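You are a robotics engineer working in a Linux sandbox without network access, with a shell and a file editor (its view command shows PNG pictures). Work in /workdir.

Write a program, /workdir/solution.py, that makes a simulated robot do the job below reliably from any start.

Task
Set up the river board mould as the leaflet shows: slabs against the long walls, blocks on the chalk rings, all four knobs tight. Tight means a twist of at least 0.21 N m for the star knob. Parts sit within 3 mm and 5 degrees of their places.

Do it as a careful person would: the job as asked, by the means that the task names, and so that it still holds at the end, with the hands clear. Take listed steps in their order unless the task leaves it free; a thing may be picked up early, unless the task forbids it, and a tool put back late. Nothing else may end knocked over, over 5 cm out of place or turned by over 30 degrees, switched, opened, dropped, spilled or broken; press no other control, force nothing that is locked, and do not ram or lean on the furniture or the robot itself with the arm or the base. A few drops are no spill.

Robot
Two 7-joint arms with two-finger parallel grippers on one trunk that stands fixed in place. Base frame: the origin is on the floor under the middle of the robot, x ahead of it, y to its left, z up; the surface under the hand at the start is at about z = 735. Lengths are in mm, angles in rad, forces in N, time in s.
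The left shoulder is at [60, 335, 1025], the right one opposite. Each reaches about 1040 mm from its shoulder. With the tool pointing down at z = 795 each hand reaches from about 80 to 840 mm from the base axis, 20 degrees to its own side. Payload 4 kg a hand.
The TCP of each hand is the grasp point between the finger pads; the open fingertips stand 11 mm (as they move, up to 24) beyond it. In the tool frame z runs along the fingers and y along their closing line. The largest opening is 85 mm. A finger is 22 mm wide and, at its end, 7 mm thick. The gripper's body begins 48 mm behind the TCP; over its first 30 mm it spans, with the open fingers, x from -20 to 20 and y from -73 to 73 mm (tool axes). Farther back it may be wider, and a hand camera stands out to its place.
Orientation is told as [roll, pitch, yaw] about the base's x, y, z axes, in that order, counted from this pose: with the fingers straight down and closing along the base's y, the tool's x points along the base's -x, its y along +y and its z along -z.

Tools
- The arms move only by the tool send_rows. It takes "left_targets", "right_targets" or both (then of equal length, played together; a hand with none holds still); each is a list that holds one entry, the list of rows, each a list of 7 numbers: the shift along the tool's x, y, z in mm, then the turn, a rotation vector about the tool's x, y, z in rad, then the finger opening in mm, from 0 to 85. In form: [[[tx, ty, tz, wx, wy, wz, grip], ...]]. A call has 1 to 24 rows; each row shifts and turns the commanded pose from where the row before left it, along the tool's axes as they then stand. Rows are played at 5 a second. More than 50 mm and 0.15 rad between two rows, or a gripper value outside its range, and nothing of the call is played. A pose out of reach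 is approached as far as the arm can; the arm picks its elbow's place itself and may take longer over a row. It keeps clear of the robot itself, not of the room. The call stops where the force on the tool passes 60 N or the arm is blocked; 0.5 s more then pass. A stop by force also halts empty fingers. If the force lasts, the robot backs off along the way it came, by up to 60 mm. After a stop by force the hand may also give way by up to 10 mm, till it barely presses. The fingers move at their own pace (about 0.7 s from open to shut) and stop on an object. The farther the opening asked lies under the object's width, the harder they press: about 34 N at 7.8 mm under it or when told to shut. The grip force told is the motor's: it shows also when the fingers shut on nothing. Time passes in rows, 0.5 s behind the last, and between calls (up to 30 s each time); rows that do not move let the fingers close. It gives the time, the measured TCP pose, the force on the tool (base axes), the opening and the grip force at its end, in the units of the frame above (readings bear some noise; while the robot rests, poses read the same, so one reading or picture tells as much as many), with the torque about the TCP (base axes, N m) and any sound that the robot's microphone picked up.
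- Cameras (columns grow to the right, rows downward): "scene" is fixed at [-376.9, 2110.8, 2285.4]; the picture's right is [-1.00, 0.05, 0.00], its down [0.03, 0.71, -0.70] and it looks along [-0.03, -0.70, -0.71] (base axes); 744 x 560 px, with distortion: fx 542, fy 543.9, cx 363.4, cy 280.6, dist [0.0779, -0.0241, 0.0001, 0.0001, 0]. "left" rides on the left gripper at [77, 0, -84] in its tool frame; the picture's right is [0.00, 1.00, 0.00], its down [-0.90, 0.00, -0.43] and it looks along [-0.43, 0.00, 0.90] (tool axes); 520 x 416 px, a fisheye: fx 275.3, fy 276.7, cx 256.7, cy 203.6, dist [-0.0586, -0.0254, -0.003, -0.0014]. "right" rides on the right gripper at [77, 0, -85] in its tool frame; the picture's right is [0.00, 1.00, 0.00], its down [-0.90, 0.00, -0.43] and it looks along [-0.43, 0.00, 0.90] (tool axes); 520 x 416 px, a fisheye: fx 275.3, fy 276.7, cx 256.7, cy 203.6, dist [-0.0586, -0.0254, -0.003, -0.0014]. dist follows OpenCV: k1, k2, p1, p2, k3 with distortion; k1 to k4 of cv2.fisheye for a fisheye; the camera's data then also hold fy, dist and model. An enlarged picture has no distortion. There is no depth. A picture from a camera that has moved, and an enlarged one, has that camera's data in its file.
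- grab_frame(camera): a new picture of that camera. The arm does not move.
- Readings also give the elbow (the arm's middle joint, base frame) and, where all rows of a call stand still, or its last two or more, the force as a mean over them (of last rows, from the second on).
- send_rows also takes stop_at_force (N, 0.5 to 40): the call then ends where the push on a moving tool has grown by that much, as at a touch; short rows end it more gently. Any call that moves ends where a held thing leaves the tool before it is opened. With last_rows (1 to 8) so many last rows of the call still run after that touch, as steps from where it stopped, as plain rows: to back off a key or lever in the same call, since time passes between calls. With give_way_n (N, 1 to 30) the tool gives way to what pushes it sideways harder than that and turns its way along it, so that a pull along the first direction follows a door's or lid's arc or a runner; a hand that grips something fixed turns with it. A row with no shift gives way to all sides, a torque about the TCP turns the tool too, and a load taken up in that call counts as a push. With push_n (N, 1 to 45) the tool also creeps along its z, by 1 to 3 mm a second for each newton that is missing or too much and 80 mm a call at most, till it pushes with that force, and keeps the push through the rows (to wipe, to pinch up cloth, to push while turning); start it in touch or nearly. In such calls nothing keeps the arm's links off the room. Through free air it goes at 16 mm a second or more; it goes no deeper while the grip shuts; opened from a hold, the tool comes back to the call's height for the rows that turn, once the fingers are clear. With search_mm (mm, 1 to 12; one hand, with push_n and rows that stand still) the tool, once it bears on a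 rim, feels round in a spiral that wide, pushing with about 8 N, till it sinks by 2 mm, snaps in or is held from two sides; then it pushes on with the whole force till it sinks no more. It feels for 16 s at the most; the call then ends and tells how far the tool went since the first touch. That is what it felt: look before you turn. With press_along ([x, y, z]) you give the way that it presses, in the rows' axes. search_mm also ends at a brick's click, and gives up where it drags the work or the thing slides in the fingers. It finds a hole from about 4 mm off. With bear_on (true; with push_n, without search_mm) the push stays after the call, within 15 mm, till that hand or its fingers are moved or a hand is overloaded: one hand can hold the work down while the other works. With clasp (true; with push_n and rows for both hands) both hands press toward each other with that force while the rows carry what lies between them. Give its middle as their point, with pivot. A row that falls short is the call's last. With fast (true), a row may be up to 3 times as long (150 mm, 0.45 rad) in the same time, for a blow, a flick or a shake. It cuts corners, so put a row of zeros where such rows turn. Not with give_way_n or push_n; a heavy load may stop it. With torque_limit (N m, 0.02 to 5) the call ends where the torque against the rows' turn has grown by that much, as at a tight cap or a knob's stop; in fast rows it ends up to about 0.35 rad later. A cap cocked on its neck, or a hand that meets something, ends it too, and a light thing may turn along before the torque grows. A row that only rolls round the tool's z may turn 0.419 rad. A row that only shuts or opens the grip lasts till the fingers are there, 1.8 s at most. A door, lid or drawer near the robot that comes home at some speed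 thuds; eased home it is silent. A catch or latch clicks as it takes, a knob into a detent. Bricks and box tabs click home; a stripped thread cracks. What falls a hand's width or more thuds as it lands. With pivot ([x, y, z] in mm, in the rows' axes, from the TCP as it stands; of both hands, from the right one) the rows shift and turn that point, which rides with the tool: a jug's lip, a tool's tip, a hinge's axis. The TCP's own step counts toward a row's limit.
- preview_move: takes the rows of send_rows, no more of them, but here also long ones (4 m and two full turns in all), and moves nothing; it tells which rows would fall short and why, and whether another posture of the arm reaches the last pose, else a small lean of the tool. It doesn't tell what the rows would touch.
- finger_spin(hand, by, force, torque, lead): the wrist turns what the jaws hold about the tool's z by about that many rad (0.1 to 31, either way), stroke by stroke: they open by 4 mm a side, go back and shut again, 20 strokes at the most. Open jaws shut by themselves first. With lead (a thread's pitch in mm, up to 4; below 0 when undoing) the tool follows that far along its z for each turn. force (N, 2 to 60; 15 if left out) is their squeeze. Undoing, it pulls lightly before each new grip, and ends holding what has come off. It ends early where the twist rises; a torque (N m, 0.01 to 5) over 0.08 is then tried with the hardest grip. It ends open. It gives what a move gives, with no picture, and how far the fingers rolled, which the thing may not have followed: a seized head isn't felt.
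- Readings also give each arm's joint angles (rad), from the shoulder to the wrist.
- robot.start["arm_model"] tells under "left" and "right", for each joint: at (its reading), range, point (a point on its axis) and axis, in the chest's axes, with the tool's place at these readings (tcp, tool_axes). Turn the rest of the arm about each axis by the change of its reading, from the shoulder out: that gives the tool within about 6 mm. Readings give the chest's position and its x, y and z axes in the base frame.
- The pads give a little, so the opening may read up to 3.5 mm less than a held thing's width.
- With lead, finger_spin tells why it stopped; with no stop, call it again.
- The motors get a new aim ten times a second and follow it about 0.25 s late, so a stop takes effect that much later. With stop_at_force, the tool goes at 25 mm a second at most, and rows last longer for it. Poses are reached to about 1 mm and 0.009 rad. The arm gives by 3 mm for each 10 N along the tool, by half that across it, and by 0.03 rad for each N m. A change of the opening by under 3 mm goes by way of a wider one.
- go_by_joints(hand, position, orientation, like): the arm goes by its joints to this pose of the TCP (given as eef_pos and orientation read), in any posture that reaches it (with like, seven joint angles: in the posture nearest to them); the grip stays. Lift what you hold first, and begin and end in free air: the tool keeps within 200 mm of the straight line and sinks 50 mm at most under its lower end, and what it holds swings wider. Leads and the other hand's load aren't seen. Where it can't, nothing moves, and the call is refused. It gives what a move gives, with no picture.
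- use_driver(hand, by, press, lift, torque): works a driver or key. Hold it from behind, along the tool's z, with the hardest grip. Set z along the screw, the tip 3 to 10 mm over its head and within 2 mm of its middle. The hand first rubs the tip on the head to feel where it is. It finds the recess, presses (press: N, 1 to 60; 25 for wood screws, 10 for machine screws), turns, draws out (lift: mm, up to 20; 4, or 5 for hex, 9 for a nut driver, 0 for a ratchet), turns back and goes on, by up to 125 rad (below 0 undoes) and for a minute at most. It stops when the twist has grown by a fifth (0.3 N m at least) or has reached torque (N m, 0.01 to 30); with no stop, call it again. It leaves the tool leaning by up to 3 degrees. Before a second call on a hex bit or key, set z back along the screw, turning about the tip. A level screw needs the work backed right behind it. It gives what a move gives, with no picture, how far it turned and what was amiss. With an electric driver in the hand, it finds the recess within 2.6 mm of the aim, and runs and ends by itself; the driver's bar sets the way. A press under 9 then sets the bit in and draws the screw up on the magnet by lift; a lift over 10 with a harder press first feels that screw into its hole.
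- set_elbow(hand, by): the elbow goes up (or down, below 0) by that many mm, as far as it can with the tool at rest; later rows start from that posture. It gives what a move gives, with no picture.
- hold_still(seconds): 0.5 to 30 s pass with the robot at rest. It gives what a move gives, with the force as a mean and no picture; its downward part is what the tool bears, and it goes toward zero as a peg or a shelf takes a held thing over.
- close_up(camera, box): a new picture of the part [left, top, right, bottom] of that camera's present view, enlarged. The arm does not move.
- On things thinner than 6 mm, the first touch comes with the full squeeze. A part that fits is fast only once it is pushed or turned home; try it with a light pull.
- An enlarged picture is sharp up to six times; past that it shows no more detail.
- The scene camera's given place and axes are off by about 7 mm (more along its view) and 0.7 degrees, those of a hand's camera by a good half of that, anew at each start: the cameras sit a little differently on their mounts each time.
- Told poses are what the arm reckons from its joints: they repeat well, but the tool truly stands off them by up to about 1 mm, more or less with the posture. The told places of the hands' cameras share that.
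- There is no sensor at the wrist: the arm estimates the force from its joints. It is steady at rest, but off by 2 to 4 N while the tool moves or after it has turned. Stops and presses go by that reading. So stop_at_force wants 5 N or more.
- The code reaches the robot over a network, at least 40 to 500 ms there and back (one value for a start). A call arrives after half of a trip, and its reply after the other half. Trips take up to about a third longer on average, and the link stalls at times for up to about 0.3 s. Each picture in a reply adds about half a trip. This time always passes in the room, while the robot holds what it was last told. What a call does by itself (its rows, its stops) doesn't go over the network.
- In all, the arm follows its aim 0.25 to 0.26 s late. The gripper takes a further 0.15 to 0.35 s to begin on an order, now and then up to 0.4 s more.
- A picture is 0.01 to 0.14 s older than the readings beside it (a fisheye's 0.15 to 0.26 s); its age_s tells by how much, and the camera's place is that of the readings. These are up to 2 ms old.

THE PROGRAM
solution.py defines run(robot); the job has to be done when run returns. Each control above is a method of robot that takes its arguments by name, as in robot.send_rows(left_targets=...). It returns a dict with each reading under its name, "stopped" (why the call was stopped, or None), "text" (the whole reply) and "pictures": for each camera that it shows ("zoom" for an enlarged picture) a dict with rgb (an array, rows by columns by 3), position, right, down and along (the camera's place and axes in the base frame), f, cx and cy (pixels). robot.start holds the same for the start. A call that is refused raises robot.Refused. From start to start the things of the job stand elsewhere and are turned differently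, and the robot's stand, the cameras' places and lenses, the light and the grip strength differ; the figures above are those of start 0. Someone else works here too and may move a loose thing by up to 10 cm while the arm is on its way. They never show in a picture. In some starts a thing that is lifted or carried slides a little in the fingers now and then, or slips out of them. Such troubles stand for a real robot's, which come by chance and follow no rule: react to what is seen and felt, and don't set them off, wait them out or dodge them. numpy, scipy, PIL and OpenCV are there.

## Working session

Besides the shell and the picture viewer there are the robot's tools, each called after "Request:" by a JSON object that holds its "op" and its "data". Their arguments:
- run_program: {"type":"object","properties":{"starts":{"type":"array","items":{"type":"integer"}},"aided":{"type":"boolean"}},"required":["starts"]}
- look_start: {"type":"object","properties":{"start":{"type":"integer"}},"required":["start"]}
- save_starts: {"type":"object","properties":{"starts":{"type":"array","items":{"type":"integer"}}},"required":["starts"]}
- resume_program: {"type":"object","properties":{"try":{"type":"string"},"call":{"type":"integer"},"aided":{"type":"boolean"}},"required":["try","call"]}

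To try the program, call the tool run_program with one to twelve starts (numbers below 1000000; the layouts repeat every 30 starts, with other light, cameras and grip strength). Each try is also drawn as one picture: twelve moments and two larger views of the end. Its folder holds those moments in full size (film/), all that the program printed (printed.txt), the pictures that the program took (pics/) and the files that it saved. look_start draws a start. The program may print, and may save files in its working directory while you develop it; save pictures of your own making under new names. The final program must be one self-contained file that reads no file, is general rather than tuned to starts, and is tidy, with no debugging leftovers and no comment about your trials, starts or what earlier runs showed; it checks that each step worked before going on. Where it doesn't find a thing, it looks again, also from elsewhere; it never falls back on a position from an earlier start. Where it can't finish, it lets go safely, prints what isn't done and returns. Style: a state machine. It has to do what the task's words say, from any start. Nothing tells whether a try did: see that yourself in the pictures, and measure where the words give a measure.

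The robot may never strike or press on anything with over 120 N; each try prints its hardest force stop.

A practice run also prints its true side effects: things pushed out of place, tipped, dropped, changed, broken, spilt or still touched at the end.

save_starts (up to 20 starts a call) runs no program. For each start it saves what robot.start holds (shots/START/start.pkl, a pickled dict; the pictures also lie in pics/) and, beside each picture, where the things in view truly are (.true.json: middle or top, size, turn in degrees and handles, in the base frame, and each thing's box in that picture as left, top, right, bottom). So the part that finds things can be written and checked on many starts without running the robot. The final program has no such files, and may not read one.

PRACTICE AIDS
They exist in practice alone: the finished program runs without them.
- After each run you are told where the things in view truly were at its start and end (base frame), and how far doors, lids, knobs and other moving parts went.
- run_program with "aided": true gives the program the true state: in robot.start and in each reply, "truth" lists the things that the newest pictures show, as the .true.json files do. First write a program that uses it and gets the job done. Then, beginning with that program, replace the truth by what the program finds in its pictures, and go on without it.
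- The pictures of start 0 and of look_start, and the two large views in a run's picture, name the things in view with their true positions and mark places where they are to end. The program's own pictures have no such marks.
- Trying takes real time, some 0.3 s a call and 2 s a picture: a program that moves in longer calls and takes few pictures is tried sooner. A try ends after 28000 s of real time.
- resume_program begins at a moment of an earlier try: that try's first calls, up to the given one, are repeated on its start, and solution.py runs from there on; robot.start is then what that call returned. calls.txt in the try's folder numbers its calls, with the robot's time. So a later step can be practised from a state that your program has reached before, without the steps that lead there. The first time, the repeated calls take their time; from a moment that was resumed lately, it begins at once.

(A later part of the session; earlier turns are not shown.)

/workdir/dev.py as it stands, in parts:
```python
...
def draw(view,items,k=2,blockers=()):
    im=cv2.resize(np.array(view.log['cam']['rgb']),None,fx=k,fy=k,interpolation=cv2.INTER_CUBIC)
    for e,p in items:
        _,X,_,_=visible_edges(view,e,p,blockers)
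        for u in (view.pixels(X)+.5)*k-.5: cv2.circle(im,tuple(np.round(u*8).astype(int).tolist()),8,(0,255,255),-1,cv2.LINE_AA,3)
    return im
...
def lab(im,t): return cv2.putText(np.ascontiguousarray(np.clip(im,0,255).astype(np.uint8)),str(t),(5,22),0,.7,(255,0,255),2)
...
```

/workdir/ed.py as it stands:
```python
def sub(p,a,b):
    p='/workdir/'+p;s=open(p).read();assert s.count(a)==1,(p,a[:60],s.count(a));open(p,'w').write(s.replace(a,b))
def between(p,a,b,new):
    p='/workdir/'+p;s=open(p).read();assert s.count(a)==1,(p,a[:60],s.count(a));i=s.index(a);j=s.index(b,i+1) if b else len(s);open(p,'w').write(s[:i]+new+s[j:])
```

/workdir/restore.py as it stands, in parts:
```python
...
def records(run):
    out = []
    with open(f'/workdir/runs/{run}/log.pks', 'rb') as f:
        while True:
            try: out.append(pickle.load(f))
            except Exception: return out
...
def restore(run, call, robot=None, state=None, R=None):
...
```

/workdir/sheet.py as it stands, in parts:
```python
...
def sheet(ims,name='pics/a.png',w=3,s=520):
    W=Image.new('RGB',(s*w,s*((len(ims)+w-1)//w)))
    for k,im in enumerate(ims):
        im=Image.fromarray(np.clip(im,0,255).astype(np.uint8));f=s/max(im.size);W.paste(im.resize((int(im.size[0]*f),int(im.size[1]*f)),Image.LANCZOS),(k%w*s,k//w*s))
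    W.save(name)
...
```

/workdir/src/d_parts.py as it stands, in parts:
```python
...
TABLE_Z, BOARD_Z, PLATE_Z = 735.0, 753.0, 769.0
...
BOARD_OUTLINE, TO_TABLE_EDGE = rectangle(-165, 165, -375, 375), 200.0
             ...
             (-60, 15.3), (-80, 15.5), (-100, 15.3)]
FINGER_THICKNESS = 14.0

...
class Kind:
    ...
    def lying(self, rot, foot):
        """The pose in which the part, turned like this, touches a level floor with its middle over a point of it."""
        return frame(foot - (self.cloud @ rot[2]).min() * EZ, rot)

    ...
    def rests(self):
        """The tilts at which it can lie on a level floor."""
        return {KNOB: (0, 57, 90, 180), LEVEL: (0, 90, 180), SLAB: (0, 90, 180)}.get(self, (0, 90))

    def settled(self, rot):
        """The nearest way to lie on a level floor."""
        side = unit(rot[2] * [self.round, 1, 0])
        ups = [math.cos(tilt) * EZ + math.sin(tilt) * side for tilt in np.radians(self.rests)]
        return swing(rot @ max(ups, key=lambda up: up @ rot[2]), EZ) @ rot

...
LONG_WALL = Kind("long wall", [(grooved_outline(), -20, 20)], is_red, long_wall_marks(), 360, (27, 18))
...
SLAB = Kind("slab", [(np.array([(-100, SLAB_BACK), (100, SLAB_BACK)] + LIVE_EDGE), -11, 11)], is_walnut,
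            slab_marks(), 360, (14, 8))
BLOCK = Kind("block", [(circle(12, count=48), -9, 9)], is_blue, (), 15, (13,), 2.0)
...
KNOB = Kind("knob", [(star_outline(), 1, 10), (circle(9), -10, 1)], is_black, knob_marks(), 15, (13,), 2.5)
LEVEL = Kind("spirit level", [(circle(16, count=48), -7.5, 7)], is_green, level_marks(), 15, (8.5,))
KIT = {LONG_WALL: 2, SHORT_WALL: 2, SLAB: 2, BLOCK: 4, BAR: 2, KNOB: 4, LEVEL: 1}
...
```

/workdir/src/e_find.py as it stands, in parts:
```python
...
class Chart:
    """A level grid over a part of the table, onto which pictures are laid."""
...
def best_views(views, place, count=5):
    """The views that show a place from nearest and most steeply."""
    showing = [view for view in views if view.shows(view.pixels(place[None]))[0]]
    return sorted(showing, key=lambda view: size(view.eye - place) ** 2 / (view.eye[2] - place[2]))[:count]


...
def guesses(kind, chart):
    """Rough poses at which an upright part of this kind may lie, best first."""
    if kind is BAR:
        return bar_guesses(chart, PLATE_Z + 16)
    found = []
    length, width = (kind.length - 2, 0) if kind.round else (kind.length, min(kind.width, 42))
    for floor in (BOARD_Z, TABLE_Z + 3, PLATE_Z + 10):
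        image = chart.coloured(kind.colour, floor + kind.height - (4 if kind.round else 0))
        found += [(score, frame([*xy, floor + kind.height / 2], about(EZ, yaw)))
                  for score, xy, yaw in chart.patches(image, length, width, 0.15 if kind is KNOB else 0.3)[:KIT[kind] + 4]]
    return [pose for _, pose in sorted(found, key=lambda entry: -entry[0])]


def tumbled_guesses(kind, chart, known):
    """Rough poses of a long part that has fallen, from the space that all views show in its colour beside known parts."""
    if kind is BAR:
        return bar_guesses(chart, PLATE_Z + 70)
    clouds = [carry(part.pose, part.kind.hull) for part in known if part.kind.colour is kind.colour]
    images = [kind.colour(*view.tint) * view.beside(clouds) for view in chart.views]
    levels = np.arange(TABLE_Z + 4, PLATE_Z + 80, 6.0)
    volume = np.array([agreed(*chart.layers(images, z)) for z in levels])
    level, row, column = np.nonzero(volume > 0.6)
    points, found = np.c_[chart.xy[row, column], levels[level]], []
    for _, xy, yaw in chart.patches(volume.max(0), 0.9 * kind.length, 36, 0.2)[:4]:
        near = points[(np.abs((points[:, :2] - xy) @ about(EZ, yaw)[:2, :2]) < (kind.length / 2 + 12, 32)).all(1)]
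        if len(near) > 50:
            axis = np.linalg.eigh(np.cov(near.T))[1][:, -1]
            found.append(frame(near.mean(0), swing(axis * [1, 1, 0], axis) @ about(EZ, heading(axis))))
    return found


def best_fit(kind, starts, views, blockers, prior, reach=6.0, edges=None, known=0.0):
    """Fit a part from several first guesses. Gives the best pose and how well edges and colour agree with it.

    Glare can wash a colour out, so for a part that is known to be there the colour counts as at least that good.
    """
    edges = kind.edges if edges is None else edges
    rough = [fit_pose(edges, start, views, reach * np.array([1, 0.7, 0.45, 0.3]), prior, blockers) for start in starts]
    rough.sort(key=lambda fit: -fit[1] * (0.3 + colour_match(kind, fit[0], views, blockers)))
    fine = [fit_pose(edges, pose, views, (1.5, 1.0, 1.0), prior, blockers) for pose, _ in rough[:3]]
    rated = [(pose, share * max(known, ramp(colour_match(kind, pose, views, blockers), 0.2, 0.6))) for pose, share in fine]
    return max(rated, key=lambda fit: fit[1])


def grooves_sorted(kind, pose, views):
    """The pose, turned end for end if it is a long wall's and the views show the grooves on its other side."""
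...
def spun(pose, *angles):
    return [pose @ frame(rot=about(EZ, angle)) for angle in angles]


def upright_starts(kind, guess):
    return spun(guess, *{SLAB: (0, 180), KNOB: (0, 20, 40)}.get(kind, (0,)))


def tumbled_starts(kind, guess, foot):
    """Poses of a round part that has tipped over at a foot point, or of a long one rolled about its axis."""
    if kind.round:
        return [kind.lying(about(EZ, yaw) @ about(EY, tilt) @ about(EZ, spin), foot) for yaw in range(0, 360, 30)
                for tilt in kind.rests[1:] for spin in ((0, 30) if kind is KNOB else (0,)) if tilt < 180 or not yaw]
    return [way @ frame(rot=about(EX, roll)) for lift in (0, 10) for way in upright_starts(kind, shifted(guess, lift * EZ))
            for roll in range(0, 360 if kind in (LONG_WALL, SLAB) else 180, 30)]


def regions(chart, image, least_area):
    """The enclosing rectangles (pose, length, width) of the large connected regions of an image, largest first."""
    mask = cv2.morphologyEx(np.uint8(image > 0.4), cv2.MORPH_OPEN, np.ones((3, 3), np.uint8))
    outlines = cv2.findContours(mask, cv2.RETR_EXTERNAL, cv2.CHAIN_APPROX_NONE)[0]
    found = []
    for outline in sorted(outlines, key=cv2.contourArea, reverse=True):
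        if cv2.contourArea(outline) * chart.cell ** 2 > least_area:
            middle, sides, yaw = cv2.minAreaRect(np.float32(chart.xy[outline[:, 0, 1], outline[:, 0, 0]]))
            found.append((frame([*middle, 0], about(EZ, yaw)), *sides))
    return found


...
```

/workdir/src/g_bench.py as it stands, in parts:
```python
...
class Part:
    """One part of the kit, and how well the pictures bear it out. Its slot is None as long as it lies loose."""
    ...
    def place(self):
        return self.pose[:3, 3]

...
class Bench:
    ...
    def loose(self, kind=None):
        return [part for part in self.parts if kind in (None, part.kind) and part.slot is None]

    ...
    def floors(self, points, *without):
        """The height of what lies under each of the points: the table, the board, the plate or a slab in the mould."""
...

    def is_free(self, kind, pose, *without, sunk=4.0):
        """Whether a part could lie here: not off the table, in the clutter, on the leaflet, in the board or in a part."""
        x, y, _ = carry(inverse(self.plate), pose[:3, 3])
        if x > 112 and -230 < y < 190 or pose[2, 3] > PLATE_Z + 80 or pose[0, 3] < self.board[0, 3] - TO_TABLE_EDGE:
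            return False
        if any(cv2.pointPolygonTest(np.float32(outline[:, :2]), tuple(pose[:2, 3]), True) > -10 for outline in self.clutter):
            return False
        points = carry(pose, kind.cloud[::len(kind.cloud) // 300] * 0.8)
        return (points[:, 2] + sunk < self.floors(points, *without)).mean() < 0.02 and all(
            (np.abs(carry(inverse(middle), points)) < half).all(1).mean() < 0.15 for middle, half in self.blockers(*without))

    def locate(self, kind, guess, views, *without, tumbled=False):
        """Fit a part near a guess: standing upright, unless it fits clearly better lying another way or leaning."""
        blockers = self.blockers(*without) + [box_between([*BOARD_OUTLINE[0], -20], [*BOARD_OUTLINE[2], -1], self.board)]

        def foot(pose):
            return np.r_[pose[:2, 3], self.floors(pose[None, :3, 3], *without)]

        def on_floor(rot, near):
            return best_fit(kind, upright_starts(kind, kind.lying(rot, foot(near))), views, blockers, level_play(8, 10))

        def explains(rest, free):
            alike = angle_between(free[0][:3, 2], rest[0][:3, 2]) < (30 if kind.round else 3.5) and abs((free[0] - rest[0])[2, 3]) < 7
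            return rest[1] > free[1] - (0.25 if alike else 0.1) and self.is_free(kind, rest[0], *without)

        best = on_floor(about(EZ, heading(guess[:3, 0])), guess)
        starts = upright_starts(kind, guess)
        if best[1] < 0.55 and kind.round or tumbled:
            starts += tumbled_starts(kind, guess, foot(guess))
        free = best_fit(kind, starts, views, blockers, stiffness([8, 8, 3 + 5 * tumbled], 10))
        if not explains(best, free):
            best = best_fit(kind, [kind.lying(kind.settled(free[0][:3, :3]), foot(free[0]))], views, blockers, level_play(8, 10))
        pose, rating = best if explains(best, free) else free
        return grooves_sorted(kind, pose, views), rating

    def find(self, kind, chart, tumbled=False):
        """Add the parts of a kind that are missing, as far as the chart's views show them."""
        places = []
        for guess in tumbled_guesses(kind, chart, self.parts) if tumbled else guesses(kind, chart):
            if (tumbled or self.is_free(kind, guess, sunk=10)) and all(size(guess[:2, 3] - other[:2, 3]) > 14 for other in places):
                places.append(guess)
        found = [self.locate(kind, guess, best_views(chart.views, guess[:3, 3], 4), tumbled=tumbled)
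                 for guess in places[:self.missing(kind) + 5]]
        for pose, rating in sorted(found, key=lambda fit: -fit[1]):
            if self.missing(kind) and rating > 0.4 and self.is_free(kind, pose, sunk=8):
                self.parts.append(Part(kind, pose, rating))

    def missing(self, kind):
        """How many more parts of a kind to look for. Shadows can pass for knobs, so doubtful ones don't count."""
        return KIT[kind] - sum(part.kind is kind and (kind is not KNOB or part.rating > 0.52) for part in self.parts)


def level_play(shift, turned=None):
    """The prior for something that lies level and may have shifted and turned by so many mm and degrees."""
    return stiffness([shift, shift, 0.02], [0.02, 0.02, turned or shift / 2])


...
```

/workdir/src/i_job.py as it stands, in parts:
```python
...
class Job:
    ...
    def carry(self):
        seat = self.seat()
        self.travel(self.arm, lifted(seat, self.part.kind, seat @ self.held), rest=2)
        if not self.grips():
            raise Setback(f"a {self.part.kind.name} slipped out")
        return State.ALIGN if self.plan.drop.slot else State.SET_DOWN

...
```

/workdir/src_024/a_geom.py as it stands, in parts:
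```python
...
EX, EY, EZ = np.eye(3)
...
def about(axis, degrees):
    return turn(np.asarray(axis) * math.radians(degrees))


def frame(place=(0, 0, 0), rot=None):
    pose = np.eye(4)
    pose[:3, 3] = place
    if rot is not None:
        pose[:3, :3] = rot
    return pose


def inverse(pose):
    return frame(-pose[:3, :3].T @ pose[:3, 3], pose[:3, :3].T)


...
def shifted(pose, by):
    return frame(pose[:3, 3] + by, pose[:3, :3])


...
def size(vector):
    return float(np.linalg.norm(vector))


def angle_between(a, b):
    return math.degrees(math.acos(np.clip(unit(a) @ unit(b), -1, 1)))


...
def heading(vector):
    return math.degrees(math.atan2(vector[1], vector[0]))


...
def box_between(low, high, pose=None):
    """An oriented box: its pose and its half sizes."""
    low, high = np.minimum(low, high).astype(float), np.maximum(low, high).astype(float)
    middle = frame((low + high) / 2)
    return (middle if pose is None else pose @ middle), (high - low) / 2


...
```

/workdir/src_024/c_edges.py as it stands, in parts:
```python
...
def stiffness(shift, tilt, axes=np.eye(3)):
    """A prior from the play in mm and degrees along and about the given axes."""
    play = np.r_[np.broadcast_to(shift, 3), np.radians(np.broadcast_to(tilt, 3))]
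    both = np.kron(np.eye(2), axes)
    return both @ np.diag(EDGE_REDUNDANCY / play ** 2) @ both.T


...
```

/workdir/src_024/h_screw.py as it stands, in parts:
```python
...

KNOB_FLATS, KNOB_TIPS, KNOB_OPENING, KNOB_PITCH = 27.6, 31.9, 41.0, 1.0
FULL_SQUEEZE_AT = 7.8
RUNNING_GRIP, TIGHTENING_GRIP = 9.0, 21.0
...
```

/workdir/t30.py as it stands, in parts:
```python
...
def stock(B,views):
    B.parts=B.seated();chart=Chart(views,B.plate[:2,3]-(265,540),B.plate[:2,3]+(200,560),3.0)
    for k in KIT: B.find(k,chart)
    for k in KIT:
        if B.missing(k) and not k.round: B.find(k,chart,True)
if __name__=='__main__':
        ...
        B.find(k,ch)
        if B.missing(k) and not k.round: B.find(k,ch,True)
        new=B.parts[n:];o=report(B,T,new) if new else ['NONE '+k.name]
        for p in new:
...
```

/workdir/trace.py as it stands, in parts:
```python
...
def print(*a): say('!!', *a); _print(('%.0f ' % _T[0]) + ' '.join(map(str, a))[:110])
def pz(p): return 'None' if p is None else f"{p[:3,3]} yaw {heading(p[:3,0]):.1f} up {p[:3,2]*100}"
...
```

```bash
cd /workdir; cat > e1.py <<'EOF'
from ed import *
between('src/e_find.py','def tumbled_starts','def regions','''def tipped_turns(kind):
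    """The ways in which a round part can lie other than upright."""
    return [about(EZ, yaw) @ about(EY, tilt) @ about(EZ, spin) for yaw in range(0, 360, 30)
            for tilt in kind.rests[1:] for spin in ((0, 30) if kind is KNOB else (0,)) if tilt < 180 or not yaw]


def rolled_starts(kind, guess):
    return [way @ frame(rot=about(EX, roll)) for lift in (0, 10) for way in upright_starts(kind, shifted(guess, lift * EZ))
            for roll in range(0, 360 if kind in (LONG_WALL, SLAB) else 180, 30)]


''')
sub('src/d_parts.py','{KNOB: (0, 57, 90, 180), LEVEL: (0, 90, 180), SLAB: (0, 90, 180)}','{KNOB: (0, 57, 90, 180), SLAB: (0, 90, 180)}')
sub('src/d_parts.py','''        return frame(foot - (self.cloud @ rot[2]).min() * EZ, rot)''','''        return frame(foot + min(-(self.cloud @ rot[2]).min(), KNOB_FLATS / 2 if self is KNOB else math.inf) * EZ, rot)''')
sub('src/d_parts.py','FINGER_THICKNESS = 14.0','KNOB_FLATS, KNOB_TIPS, KNOB_PITCH = 27.6, 31.9, 1.0\nFINGER_THICKNESS = 14.0')
sub('src/h_screw.py','KNOB_FLATS, KNOB_TIPS, KNOB_OPENING, KNOB_PITCH = 27.6, 31.9, 41.0, 1.0\nFULL_SQUEEZE_AT = 7.8','KNOB_OPENING, FULL_SQUEEZE_AT = 41.0, 7.8')
between('src/g_bench.py','    def locate(self','    def missing','''    def locate(self, kind, guess, views, *without, tumbled=False):
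        """Fit a part near a guess: standing upright, unless it fits clearly better lying another way or leaning."""
        blockers = self.blockers(*without) + [box_between([*BOARD_OUTLINE[0], -20], [*BOARD_OUTLINE[2], -1], self.board)]

        def lying(turns, near):
            foot = np.r_[near[:2, 3], self.floors(near[None, :3, 3], *without)]
            return best_fit(kind, [kind.lying(rot, foot) for rot in turns], views, blockers, level_play(8, 10))

        def explains(rest, free):
            alike = angle_between(free[0][:3, 2], rest[0][:3, 2]) < 3.5 and abs((free[0] - rest[0])[2, 3]) < 7
            return rest[1] > free[1] - (0.25 if alike else 0.1) and self.is_free(kind, rest[0], *without)

        best = lying([way[:3, :3] for way in upright_starts(kind, frame(rot=about(EZ, heading(guess[:3, 0]))))], guess)
        if kind.round:
            turns = [rot for rot in tipped_turns(kind) if best[1] < 0.6 or rot[2, 2] < -0.9]
            tipped = lying(turns + [kind.settled(guess[:3, :3])], guess)
            return tipped if tipped[1] > best[1] + 0.05 else best
        play = stiffness([8, 8, 8 if tumbled else 3], 10)
        free = best_fit(kind, (rolled_starts if tumbled else upright_starts)(kind, guess), views, blockers, play)
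        if tumbled:
            free = best_fit(kind, [free[0] @ frame(along * EX) for along in range(-27, 28, 9)], views, blockers, play)
        if not explains(best, free):
            best = lying([kind.settled(free[0][:3, :3])], free[0])
        pose, rating = best if explains(best, free) else free
        return grooves_sorted(kind, pose, views), rating

    def find(self, kind, chart):
        """Add the parts of a kind that are missing, as far as the chart's views show them."""
        places = []
        for guess in guesses(kind, chart):
            if self.is_free(kind, guess, sunk=10) and all(size(guess[:2, 3] - other[:2, 3]) > 14 for other in places):
                places.append(guess)
        found = [self.locate(kind, guess, best_views(chart.views, guess[:3, 3], 4)) for guess in places[:self.missing(kind) + 5]]
        self.accept(kind, found, 0.4 if kind.round else 0.62)
        if self.missing(kind) and not kind.round:
            found += [self.locate(kind, guess, best_views(chart.views, guess[:3, 3], 4), tumbled=True)
                      for guess in tumbled_guesses(kind, chart, self.parts)]
            self.accept(kind, found, 0.4)

    def accept(self, kind, fits, least):
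        for pose, rating in sorted(fits, key=lambda fit: -fit[1]):
            if self.missing(kind) and rating > least and self.is_free(kind, pose, sunk=8):
                self.parts.append(Part(kind, pose, rating))

''')
sub('t30.py','''    for k in KIT:
        if B.missing(k) and not k.round: B.find(k,chart,True)
''','')
sub('t30.py','''        if B.missing(k) and not k.round: B.find(k,ch,True)
''','')
EOF
python e1.py; python t30.py; cat > t31.py <<'EOF'
from t30 import *
job,_,_=restore('024_start143',235,state='SEARCH');B=job.bench;c=job.part.place;V=[job.view_no(n) for n in (71,72,73)];n=len(B.parts);t0=time.time()
B.find(SLAB,Chart(V,c[:2]-220,c[:2]+220,2.5));print([(pz(p.pose),p.rating) for p in B.parts[n:]],time.time()-t0)
EOF
python t31.py
```

```text
025_start16
  45s
  long wall r0.67 d[-0.  1. -2.] tilt 179/0
  long wall r0.57 d[ 1. -0. -0.] tilt 90/90
  short wall r0.64 d[ 0.  0. -6.] tilt 90/90
  knob r0.62 d[-2. -1.  0.] tilt 180/180
  knob r0.59 d[-10. 114.  -0.] tilt 0/180
  MISSED clamp bar 0
  MISSED hold-down block 180
   case 5s | long wall r0.69 d[ 0. -0. -0.] tilt 90/90 | long wall r0.72 d[ 0. -1. -0.] tilt 90/90
   case 2s | short wall r0.76 d[ 1.  0. -6.] tilt 90/90 | short wall r0.72 d[ 1.  0. -6.] tilt 90/90
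   case 1s | block r0.78 d[-2. -1. -0.] tilt 0/180 | block r0.74 d[-1. -0.  0.] tilt 0/180
   case 3s | knob r0.68 d[-1. -0. -0.] tilt 180/180 | knob r0.68 d[-1. -0. -0.] tilt 180/180
025_start15
  35s
  long wall r0.79 d[ 0.  0. -0.] tilt 90/90
  short wall r0.89 d[ 1.  1. -1.] tilt 90/90
  slab r0.76 d[-2. -0. -0.] tilt 180/180
  knob r0.66 d[-1.  1.  0.] tilt 57/57
  knob r0.63 d[  0. -72.  -0.] tilt 0/0
  MISSED clamp bar 0
  MISSED hold-down block 180
   case 5s | long wall r0.75 d[ 0.  1. -0.] tilt 90/90 | long wall r0.71 d[ 0.  0. -0.] tilt 90/90
   case 2s | short wall r0.79 d[ 1.  1. -6.] tilt 90/90 | short wall r0.71 d[ 1.  1. -6.] tilt 90/90
   case 7s | slab r0.87 d[-1.  0.  0.] tilt 180/180 | slab r0.83 d[-1. -1.  0.] tilt 180/180
   case 1s | block r0.82 d[ 0.  0. -0.] tilt 0/180 | block r0.82 d[ 0. -0.  0.] tilt 0/180
   case 10s | knob r0.67 d[-1.  1.  0.] tilt 57/57 | knob r0.58 d[-1.  0.  0.] tilt 57/57
025_start6
  32s
  clamp bar r0.80 d[ 0. -1.  0.] tilt 8/9
  knob r0.60 d[-90. -79.  -4.] tilt 0/90
  knob r0.58 d[-0. -1. -0.] tilt 90/90
   case 10s | knob r0.67 d[ 0. -1. -0.] tilt 90/90 | knob r0.63 d[ 0. -1. -0.] tilt 90/90
[('[ 464.51 -189.63  787.96] yaw 166.44 up [ 24.39  77.99 -57.64]', np.float64(0.6058558620115225))] 5.996922016143799
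```

```bash
cd /workdir; cat > t31.py <<'EOF'
from t30 import *
job,_,_=restore('024_start143',235,state='SEARCH');B=job.bench;c=job.part.place;V=[job.view_no(n) for n in (71,72,73)];n=len(B.parts);t0=time.time()
ch=Chart(V,c[:2]-220,c[:2]+220,2.5)
for g in tumbled_guesses(SLAB,ch,B.parts): print('guess',pz(g)); p,r=B.locate(SLAB,g,best_views(V,g[:3,3],4),tumbled=True); print(pz(p),r,len(best_views(V,g[:3,3],4)))
g=tumbled_guesses(SLAB,ch,B.parts)[0];p,r=B.locate(SLAB,g,best_views(V,g[:3,3],4),tumbled=True)
ims=[draw(v,[(SLAB.edges,p)],1) for v in V]+[lab(255*SLAB.colour(*v.tint)[...,None].repeat(3,2),'') for v in V]
sheet(ims,w=3,s=480)
R=records('025_start15');job,_,_=restore('025_start15',200,R=R);B=job.bench;B.parts=[]
ch=Chart(job.views,B.plate[:2,3]-(265,540),B.plate[:2,3]+(200,560),3.0)
print([g[:3,3].round() for g in guesses(BLOCK,ch)][:12]); print([t['centre'] for t in [l for l in R if l['kind']=='truth'][0]['things'] if 'block' in t['name']])
EOF
python t31.py
```

```text
guess [ 438.73 -199.46  759.19] yaw 165.79 up [-1.94  0.49 99.98]
[ 464.51 -189.63  787.96] yaw 166.44 up [ 24.39  77.99 -57.64] 0.6058558620115225 2
guess [ 446.81 -201.16  759.45] yaw 168.15 up [-4.98  1.04 99.87]
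[ 428.1  -183.45  780.21] yaw -7.37 up [-23.74 -79.23  56.21] 0.578097289248948 2
guess [ 753.94 -171.72  795.79] yaw 118.60 up [ 39.51 -72.46  56.46]
[ 760.58 -177.36  785.17] yaw 121.24 up [-38.88  74.55 -54.13] 0.2448977027415308 1
guess [ 753.74 -171.48  795.98] yaw 118.80 up [ 39.46 -71.79  57.35]
[ 752.04 -177.72  799.56] yaw -64.31 up [ 93.76 -11.09  32.95] 0.22205470637033783 1
[array([450.,  26., 762.]), array([450., 143., 762.]), array([450.,  83., 762.]), array([ 768., -337.,  788.]), array([ 702., -439.,  788.]), array([645., 536., 788.]), array([ 771., -436.,  747.]), array([768., 605., 788.]), array([ 771., -433.,  762.]), array([ 666., -439.,  788.]), array([648., 560., 762.]), array([651., 572., 747.])]
[[590.0, 13.0, 778.0], [450.0, 142.0, 762.0], [450.0, 84.0, 762.0], [450.0, 26.0, 762.0]]
```

View /workdir/pics/a.png

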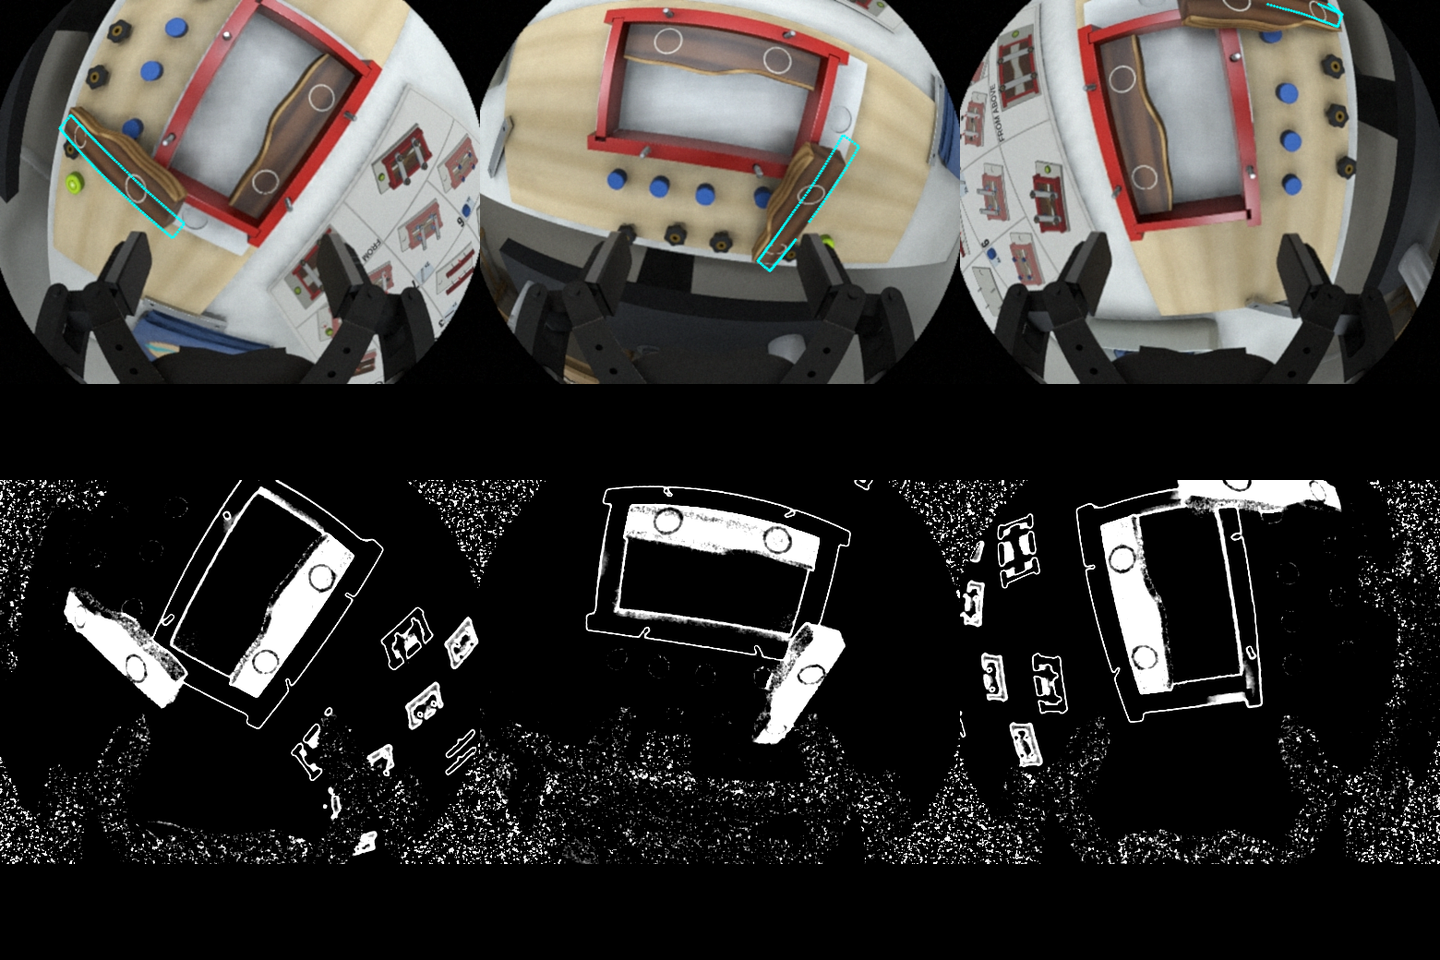

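```bash
cd /workdir; cat > e1.py <<'EOF'
from ed import *
sub('src/e_find.py','    for floor in (BOARD_Z, TABLE_Z + 3, PLATE_Z + 10):','    for floor in (BOARD_Z, TABLE_Z + 3, PLATE_Z, PLATE_Z + 18):')
sub('src/e_find.py','0.15 if kind is KNOB else 0.3)[:KIT[kind] + 4]]','0.15 if kind is KNOB else 0.3)[:20]]')
sub('src/g_bench.py','''        return grooves_sorted(kind, pose, views), rating

    def find''','''        if kind is not SLAB and pose[2, 2] < -0.1:
            pose = pose @ frame(rot=about(EY, 180))
        return grooves_sorted(kind, pose, views), rating

    def find''')
EOF
python e1.py; cat > t31.py <<'EOF'
from t30 import *
R=records('024_start143');J=[(l['state'],l['call']) for l in R if l['kind']=='job' and l['call']>=235];print(J[:8])
for call in [b[1] for a,b in zip(J,J[1:]) if a[0]=='SURVEY'][:3]:
    job,_,_=restore('024_start143',call,R=R);B=job.bench;V=job.views
    ch=Chart(V,B.plate[:2,3]-(265,540),B.plate[:2,3]+(200,560),3.0)
    for g in tumbled_guesses(SLAB,ch,B.parts)[:2]: print('guess',pz(g)); p,r=B.locate(SLAB,g,best_views(V,g[:3,3],4),tumbled=True); print('   ',pz(p),'%.2f'%r,B.is_free(SLAB,p,sunk=8))
EOF
python t31.py
```

```text
[('SEARCH', 235), ('CHOOSE', 242), ('APPROACH', 242), ('SEARCH', 244), ('CHOOSE', 251), ('SURVEY', 251), ('CHOOSE', 292), ('SURVEY', 292)]
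guess [ 721.17 -552.48  793.  ] yaw 118.33 up [ 31.91 -59.19  74.01]
    [ 709.62 -542.77  809.49] yaw -62.59 up [-51.43 -75.49  40.7 ] 0.05 False
guess [ 693.6  -573.38  775.52] yaw 177.59 up [22.83 -0.96 97.35]
    [ 677.4  -578.74  790.07] yaw 179.91 up [ -6.27 -91.63 -39.55] 0.00 False
guess [ 465.17 -165.47  807.74] yaw -176.37 up [-34.68  -2.2   93.77]
    [ 458.88 -163.9   806.43] yaw -176.29 up [ 15.48  84.78 -50.72] 0.46 True
guess [ 698.47 -575.07  771.15] yaw 177.09 up [44.02 -2.24 89.76]
    [ 679.66 -578.81  775.82] yaw -177.82 up [-29.22  62.1  -72.73] 0.00 False
guess [ 465.02 -165.55  805.16] yaw -176.71 up [-33.46  -1.92  94.22]
    [ 455.78 -166.17  798.67] yaw 3.00 up [ 36.86   6.79 -92.71] 0.51 True
guess [ 751.08 -207.81  812.3 ] yaw 70.47 up [14.32 40.36 90.37]
    [ 750.03 -220.71  812.44] yaw 69.13 up [ 70.98 -51.58 -47.97] 0.15 False
```

```bash
cd /workdir; cat > t31.py <<'EOF'
from t30 import *
R=records('024_start143');J=[(l['state'],l['call']) for l in R if l['kind']=='job' and l['call']>=235]
ims=[]
for call in [b[1] for a,b in zip(J,J[1:]) if a[0]=='SURVEY'][:2]:
    job,_,_=restore('024_start143',call,R=R);B=job.bench;V=job.views;print([(pz(p.pose),p.rating) for p in B.loose(SLAB)])
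    g=frame([457,-160,801],about(EZ,1)@about(EY,-22));W=best_views(V,g[:3,3],4)
    for s in spun(g,0,180):
        p,r=best_fit(SLAB,[s],W,B.blockers(*B.loose(SLAB)),stiffness(8,10));print(pz(p),'%.2f'%r)
        if r>0.55: q=p
    ims+=[draw(v,[(SLAB.edges,q)],1) for v in W]
sheet(ims,w=4,s=380)
EOF
python t31.py
```

```text
[]
[ 455.15 -160.94  799.61] yaw 0.67 up [-36.25 -13.54  92.21] 0.55
[ 456.25 -161.81  799.95] yaw -177.76 up [-35.52  -6.79  93.23] 0.35Traceback (most recent call last):
  File "/workdir/t31.py", line 10, in <module>
    ims+=[draw(v,[(SLAB.edges,q)],1) for v in W]
                              ^
NameError: name 'q' is not defined
```

View /workdir/pics/a.png

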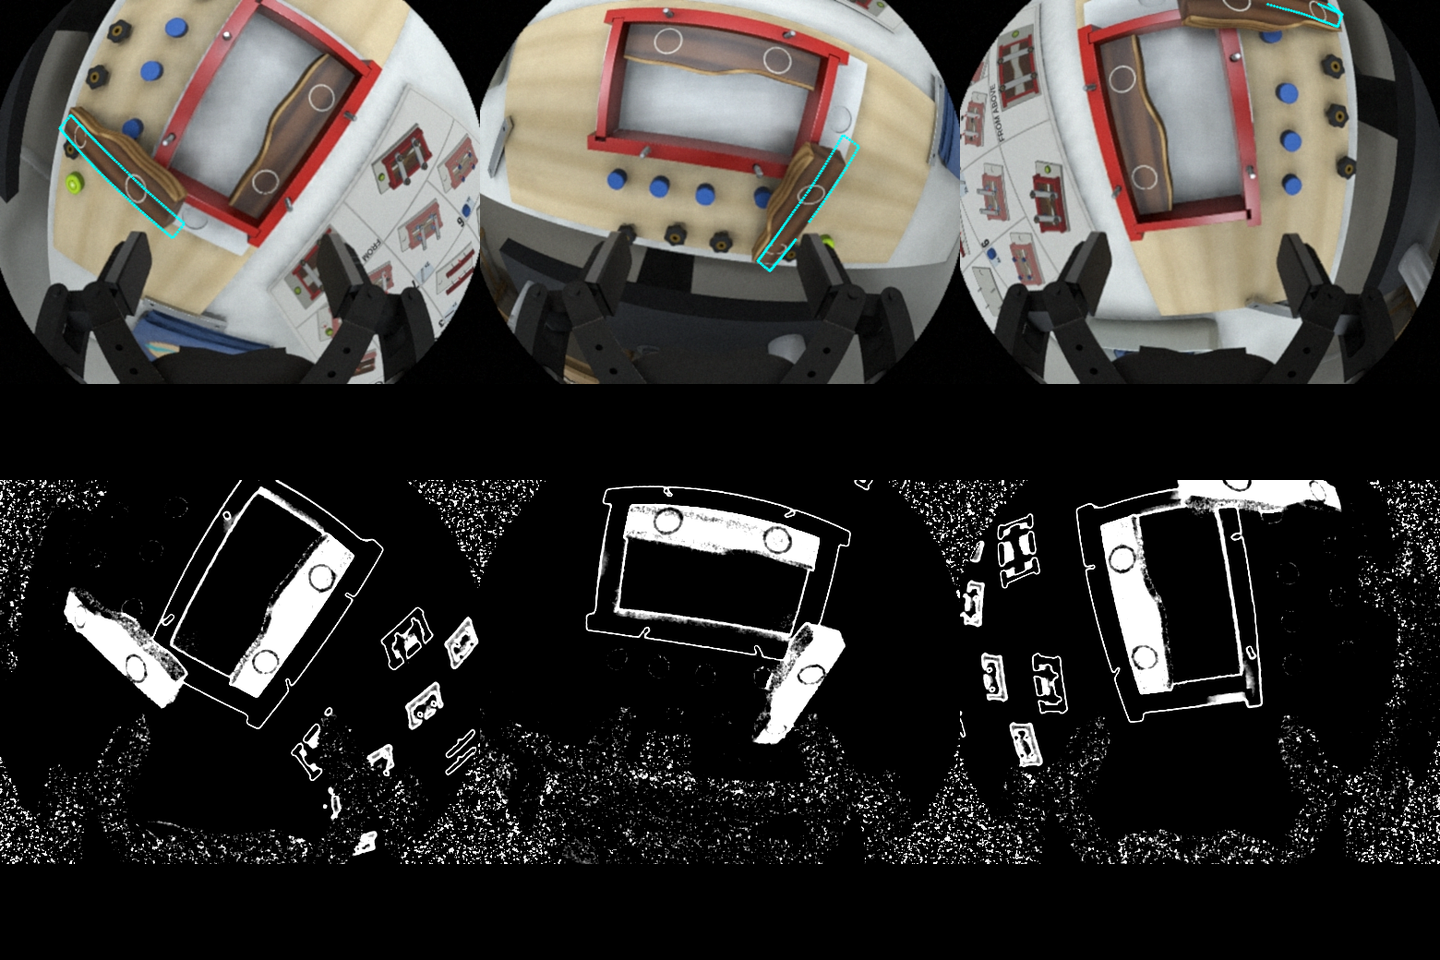

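```bash
cd /workdir; sed -i 's/if r>0.55: q=p/if abs(heading(p[:3,0]))<20: q=p/; s/ims+=\[draw(v,\[(SLAB.edges,q)\],1) for v in W\]/ims+=[crop(v,q) for v in W]/' t31.py; sed -i '2i def crop(v,q):\n    im=draw(v,[(SLAB.edges,q)],3);c=(v.pixels(q[None,:3,3])[0]*3).astype(int);im=np.pad(im,((300,300),(300,300),(0,0)));return im[c[1]:c[1]+600,c[0]:c[0]+600]' t31.py; python t31.py
```

```text
[]
[ 455.15 -160.94  799.61] yaw 0.67 up [-36.25 -13.54  92.21] 0.55
[ 456.25 -161.81  799.95] yaw -177.76 up [-35.52  -6.79  93.23] 0.35
[]
[ 457.02 -159.16  804.08] yaw 0.46 up [-37.59  -8.82  92.25] 0.59
[ 456.48 -161.77  799.86] yaw -178.81 up [-36.23  -0.9   93.2 ] 0.35
```

View /workdir/pics/a.png

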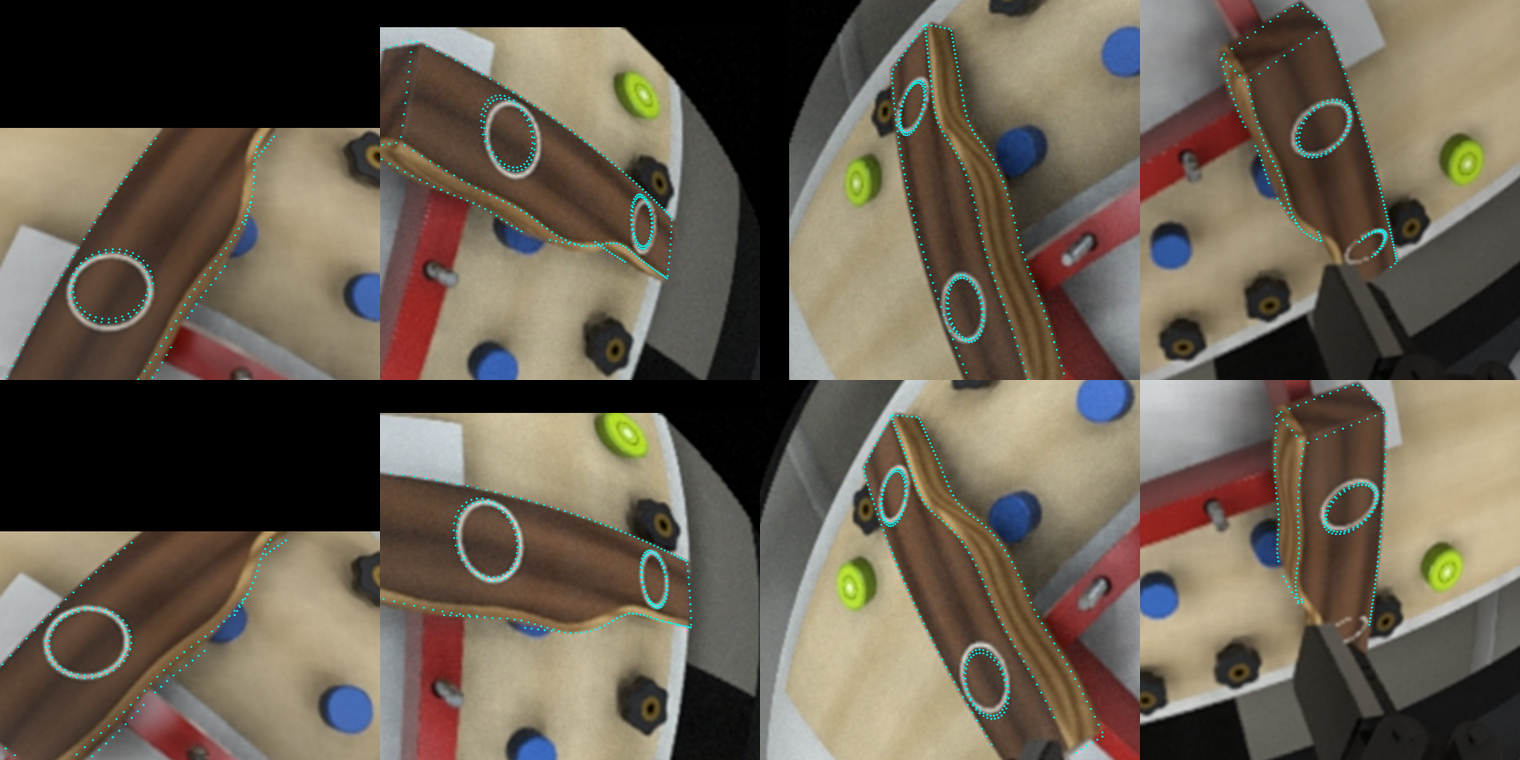

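```bash
cd /workdir; cat > e1.py <<'EOF'
from ed import *
between('src/e_find.py','def rolled_starts','def regions','''def fit_tumbled(kind, guess, views, blockers):
    """Fit a long part with each of its sides up, and then from poses round the best fits for as long as that gains."""
    nudges = [frame(shift) for shift in np.vstack([np.diag([8, 4, 4]), np.diag([-8, -4, -4]), 22 * EX, -22 * EX])]
    nudges += [frame(rot=about(EX, roll)) for roll in (-30, -12, 0, 12, 30)]

    def nudged(pose):
        return best_fit(kind, [pose @ nudge for nudge in nudges], views, blockers, stiffness(8, 10))

    def polished(fit):
        better = nudged(fit[0])
        return polished(better) if better[1] > fit[1] + 0.01 else fit

    fits = [nudged(way @ frame(rot=about(EX, roll))) for way in upright_starts(kind, guess)
            for roll in range(0, 360 if kind in (LONG_WALL, SLAB) else 180, 90)]
    return max(map(polished, sorted(fits, key=lambda fit: -fit[1])[:3]), key=lambda fit: fit[1])


''')
sub('src/g_bench.py','''        play = stiffness([8, 8, 8 if tumbled else 3], 10)
        free = best_fit(kind, (rolled_starts if tumbled else upright_starts)(kind, guess), views, blockers, play)
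        if tumbled:
            free = best_fit(kind, [free[0] @ frame(along * EX) for along in range(-27, 28, 9)], views, blockers, play)
''','''        free = (fit_tumbled(kind, guess, views, blockers) if tumbled else
                best_fit(kind, upright_starts(kind, guess), views, blockers, stiffness([8, 8, 3], 10)))
''')
sub('src/e_find.py','36, 0.2)[:4]:','36, 0.2):')
sub('src/g_bench.py','''            found += [self.locate(kind, guess, best_views(chart.views, guess[:3, 3], 4), tumbled=True)
                      for guess in tumbled_guesses(kind, chart, self.parts)]
''','''            places = [guess for guess in tumbled_guesses(kind, chart, self.parts) if self.is_open(guess[:3, 3])]
            found += [self.locate(kind, guess, best_views(chart.views, guess[:3, 3], 4), tumbled=True) for guess in spaced(places)[:3]]
''')
sub('src/g_bench.py','''        places = []
        for guess in guesses(kind, chart):
            if self.is_free(kind, guess, sunk=10) and all(size(guess[:2, 3] - other[:2, 3]) > 14 for other in places):
                places.append(guess)
''','''        places = spaced([guess for guess in guesses(kind, chart) if self.is_free(kind, guess, sunk=10)])
''')
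between('src/g_bench.py','    def is_free(self','    def locate','''    def is_open(self, place):
        """Whether a place is over the table, and neither in the clutter nor on the leaflet."""
        x, y, _ = carry(inverse(self.plate), place)
        if x > 112 and -230 < y < 190 or place[2] > PLATE_Z + 80 or place[0] < self.board[0, 3] - TO_TABLE_EDGE:
            return False
        return all(cv2.pointPolygonTest(np.float32(outline[:, :2]), tuple(place[:2]), True) < -10 for outline in self.clutter)

    def is_free(self, kind, pose, *without, sunk=4.0):
        """Whether a part could lie here without reaching into the board or into another part."""
        points = carry(pose, kind.cloud[::len(kind.cloud) // 300] * 0.8)
        return self.is_open(pose[:3, 3]) and (points[:, 2] + sunk < self.floors(points, *without)).mean() < 0.02 and all(
            (np.abs(carry(inverse(middle), points)) < half).all(1).mean() < 0.15 for middle, half in self.blockers(*without))

''')
sub('src/e_find.py','''def best_fit(kind, starts''','''def spaced(poses):
    """The poses without those that lie close to an earlier one."""
    kept = []
    for pose in poses:
        if all(size(pose[:2, 3] - other[:2, 3]) > 14 for other in kept):
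            kept.append(pose)
    return kept


def best_fit(kind, starts''')
EOF
python e1.py; cat > t31.py <<'EOF'
from t30 import *
R=records('024_start143');J=[(l['state'],l['call']) for l in R if l['kind']=='job' and l['call']>=235]
for call in [235]+[b[1] for a,b in zip(J,J[1:]) if a[0]=='SURVEY'][:3]:
    job,_,_=restore('024_start143',call,R=R);B=job.bench;V=job.views if call>235 else [job.view_no(n) for n in (71,72,73)];t0=time.time()
    ch=Chart(V,B.plate[:2,3]-(265,540),B.plate[:2,3]+(200,560),3.0);B.parts=[p for p in B.parts if p.kind is not SLAB or p.slot]
    B.find(SLAB,ch);print([(pz(p.pose),round(p.rating,2)) for p in B.loose(SLAB)],round(time.time()-t0))
EOF
python t31.py & python t30.py > a.txt; wait; cat a.txt
```

```text
[('[ 453.56 -189.29  782.74] yaw -13.51 up [ 24.4   79.76 -55.16]', np.float64(0.64))] 17
[('[ 461.08 -163.31  796.19] yaw -177.58 up [ 43.65  -8.4  -89.58]', np.float64(0.61))] 12
[('[ 458.47 -160.65  801.05] yaw -178.88 up [ 39.    -6.49 -91.85]', np.float64(0.59))] 11
[('[ 455.8  -159.82  801.06] yaw 0.60 up [-38.22   0.17  92.41]', np.float64(0.66))] 13
025_start16
  66s
  long wall r0.57 d[ 1. -0. -0.] tilt 90/90
  short wall r0.64 d[ 0.  0. -6.] tilt 90/90
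  block r0.69 d[ 0.  0. -0.] tilt 0/180
  knob r0.62 d[-2. -1.  0.] tilt 180/180
  knob r0.59 d[-10. 114.  -0.] tilt 0/180
  MISSED clamp bar 0
   case 6s | long wall r0.69 d[ 0. -0. -0.] tilt 90/90 | long wall r0.72 d[ 0. -1. -0.] tilt 90/90
   case 4s | short wall r0.76 d[ 1.  0. -6.] tilt 90/90 | short wall r0.72 d[ 1.  0. -6.] tilt 90/90
   case 2s | block r0.78 d[-2. -1. -0.] tilt 0/180 | block r0.74 d[-1. -0.  0.] tilt 0/180
   case 3s | knob r0.68 d[-1. -0. -0.] tilt 180/180 | knob r0.68 d[-1. -0. -0.] tilt 180/180
025_start15
  42s
  long wall r0.79 d[ 0.  0. -0.] tilt 90/90
  short wall r0.88 d[ 1.  1. -1.] tilt 90/90
  slab r0.76 d[-2. -0. -0.] tilt 180/180
  block r0.85 d[-0.  0. -0.] tilt 0/180
  knob r0.66 d[-1.  1.  0.] tilt 57/57
  knob r0.63 d[  0. -72.  -0.] tilt 0/0
  MISSED clamp bar 0
   case 5s | long wall r0.75 d[ 0.  1. -0.] tilt 90/90 | long wall r0.71 d[ 0.  0. -0.] tilt 90/90
   case 3s | short wall r0.79 d[ 1.  1. -6.] tilt 90/90 | short wall r0.72 d[ 1.  1. -6.] tilt 90/90
   case 13s | slab r0.87 d[-1.  0.  0.] tilt 180/180 | slab r0.83 d[-1. -1.  0.] tilt 180/180
   case 2s | block r0.82 d[ 0.  0. -0.] tilt 0/180 | block r0.82 d[ 0. -0.  0.] tilt 0/180
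   case 8s | knob r0.67 d[-1.  1.  0.] tilt 57/57 | knob r0.58 d[-1.  0.  0.] tilt 57/57
025_start6
  35s
  clamp bar r0.80 d[ 0. -1.  0.] tilt 8/9
  knob r0.60 d[-90. -79.  -4.] tilt 0/90
  knob r0.58 d[-0. -1. -0.] tilt 90/90
   case 10s | knob r0.67 d[ 0. -1. -0.] tilt 90/90 | knob r0.63 d[ 0. -1. -0.] tilt 90/90
```

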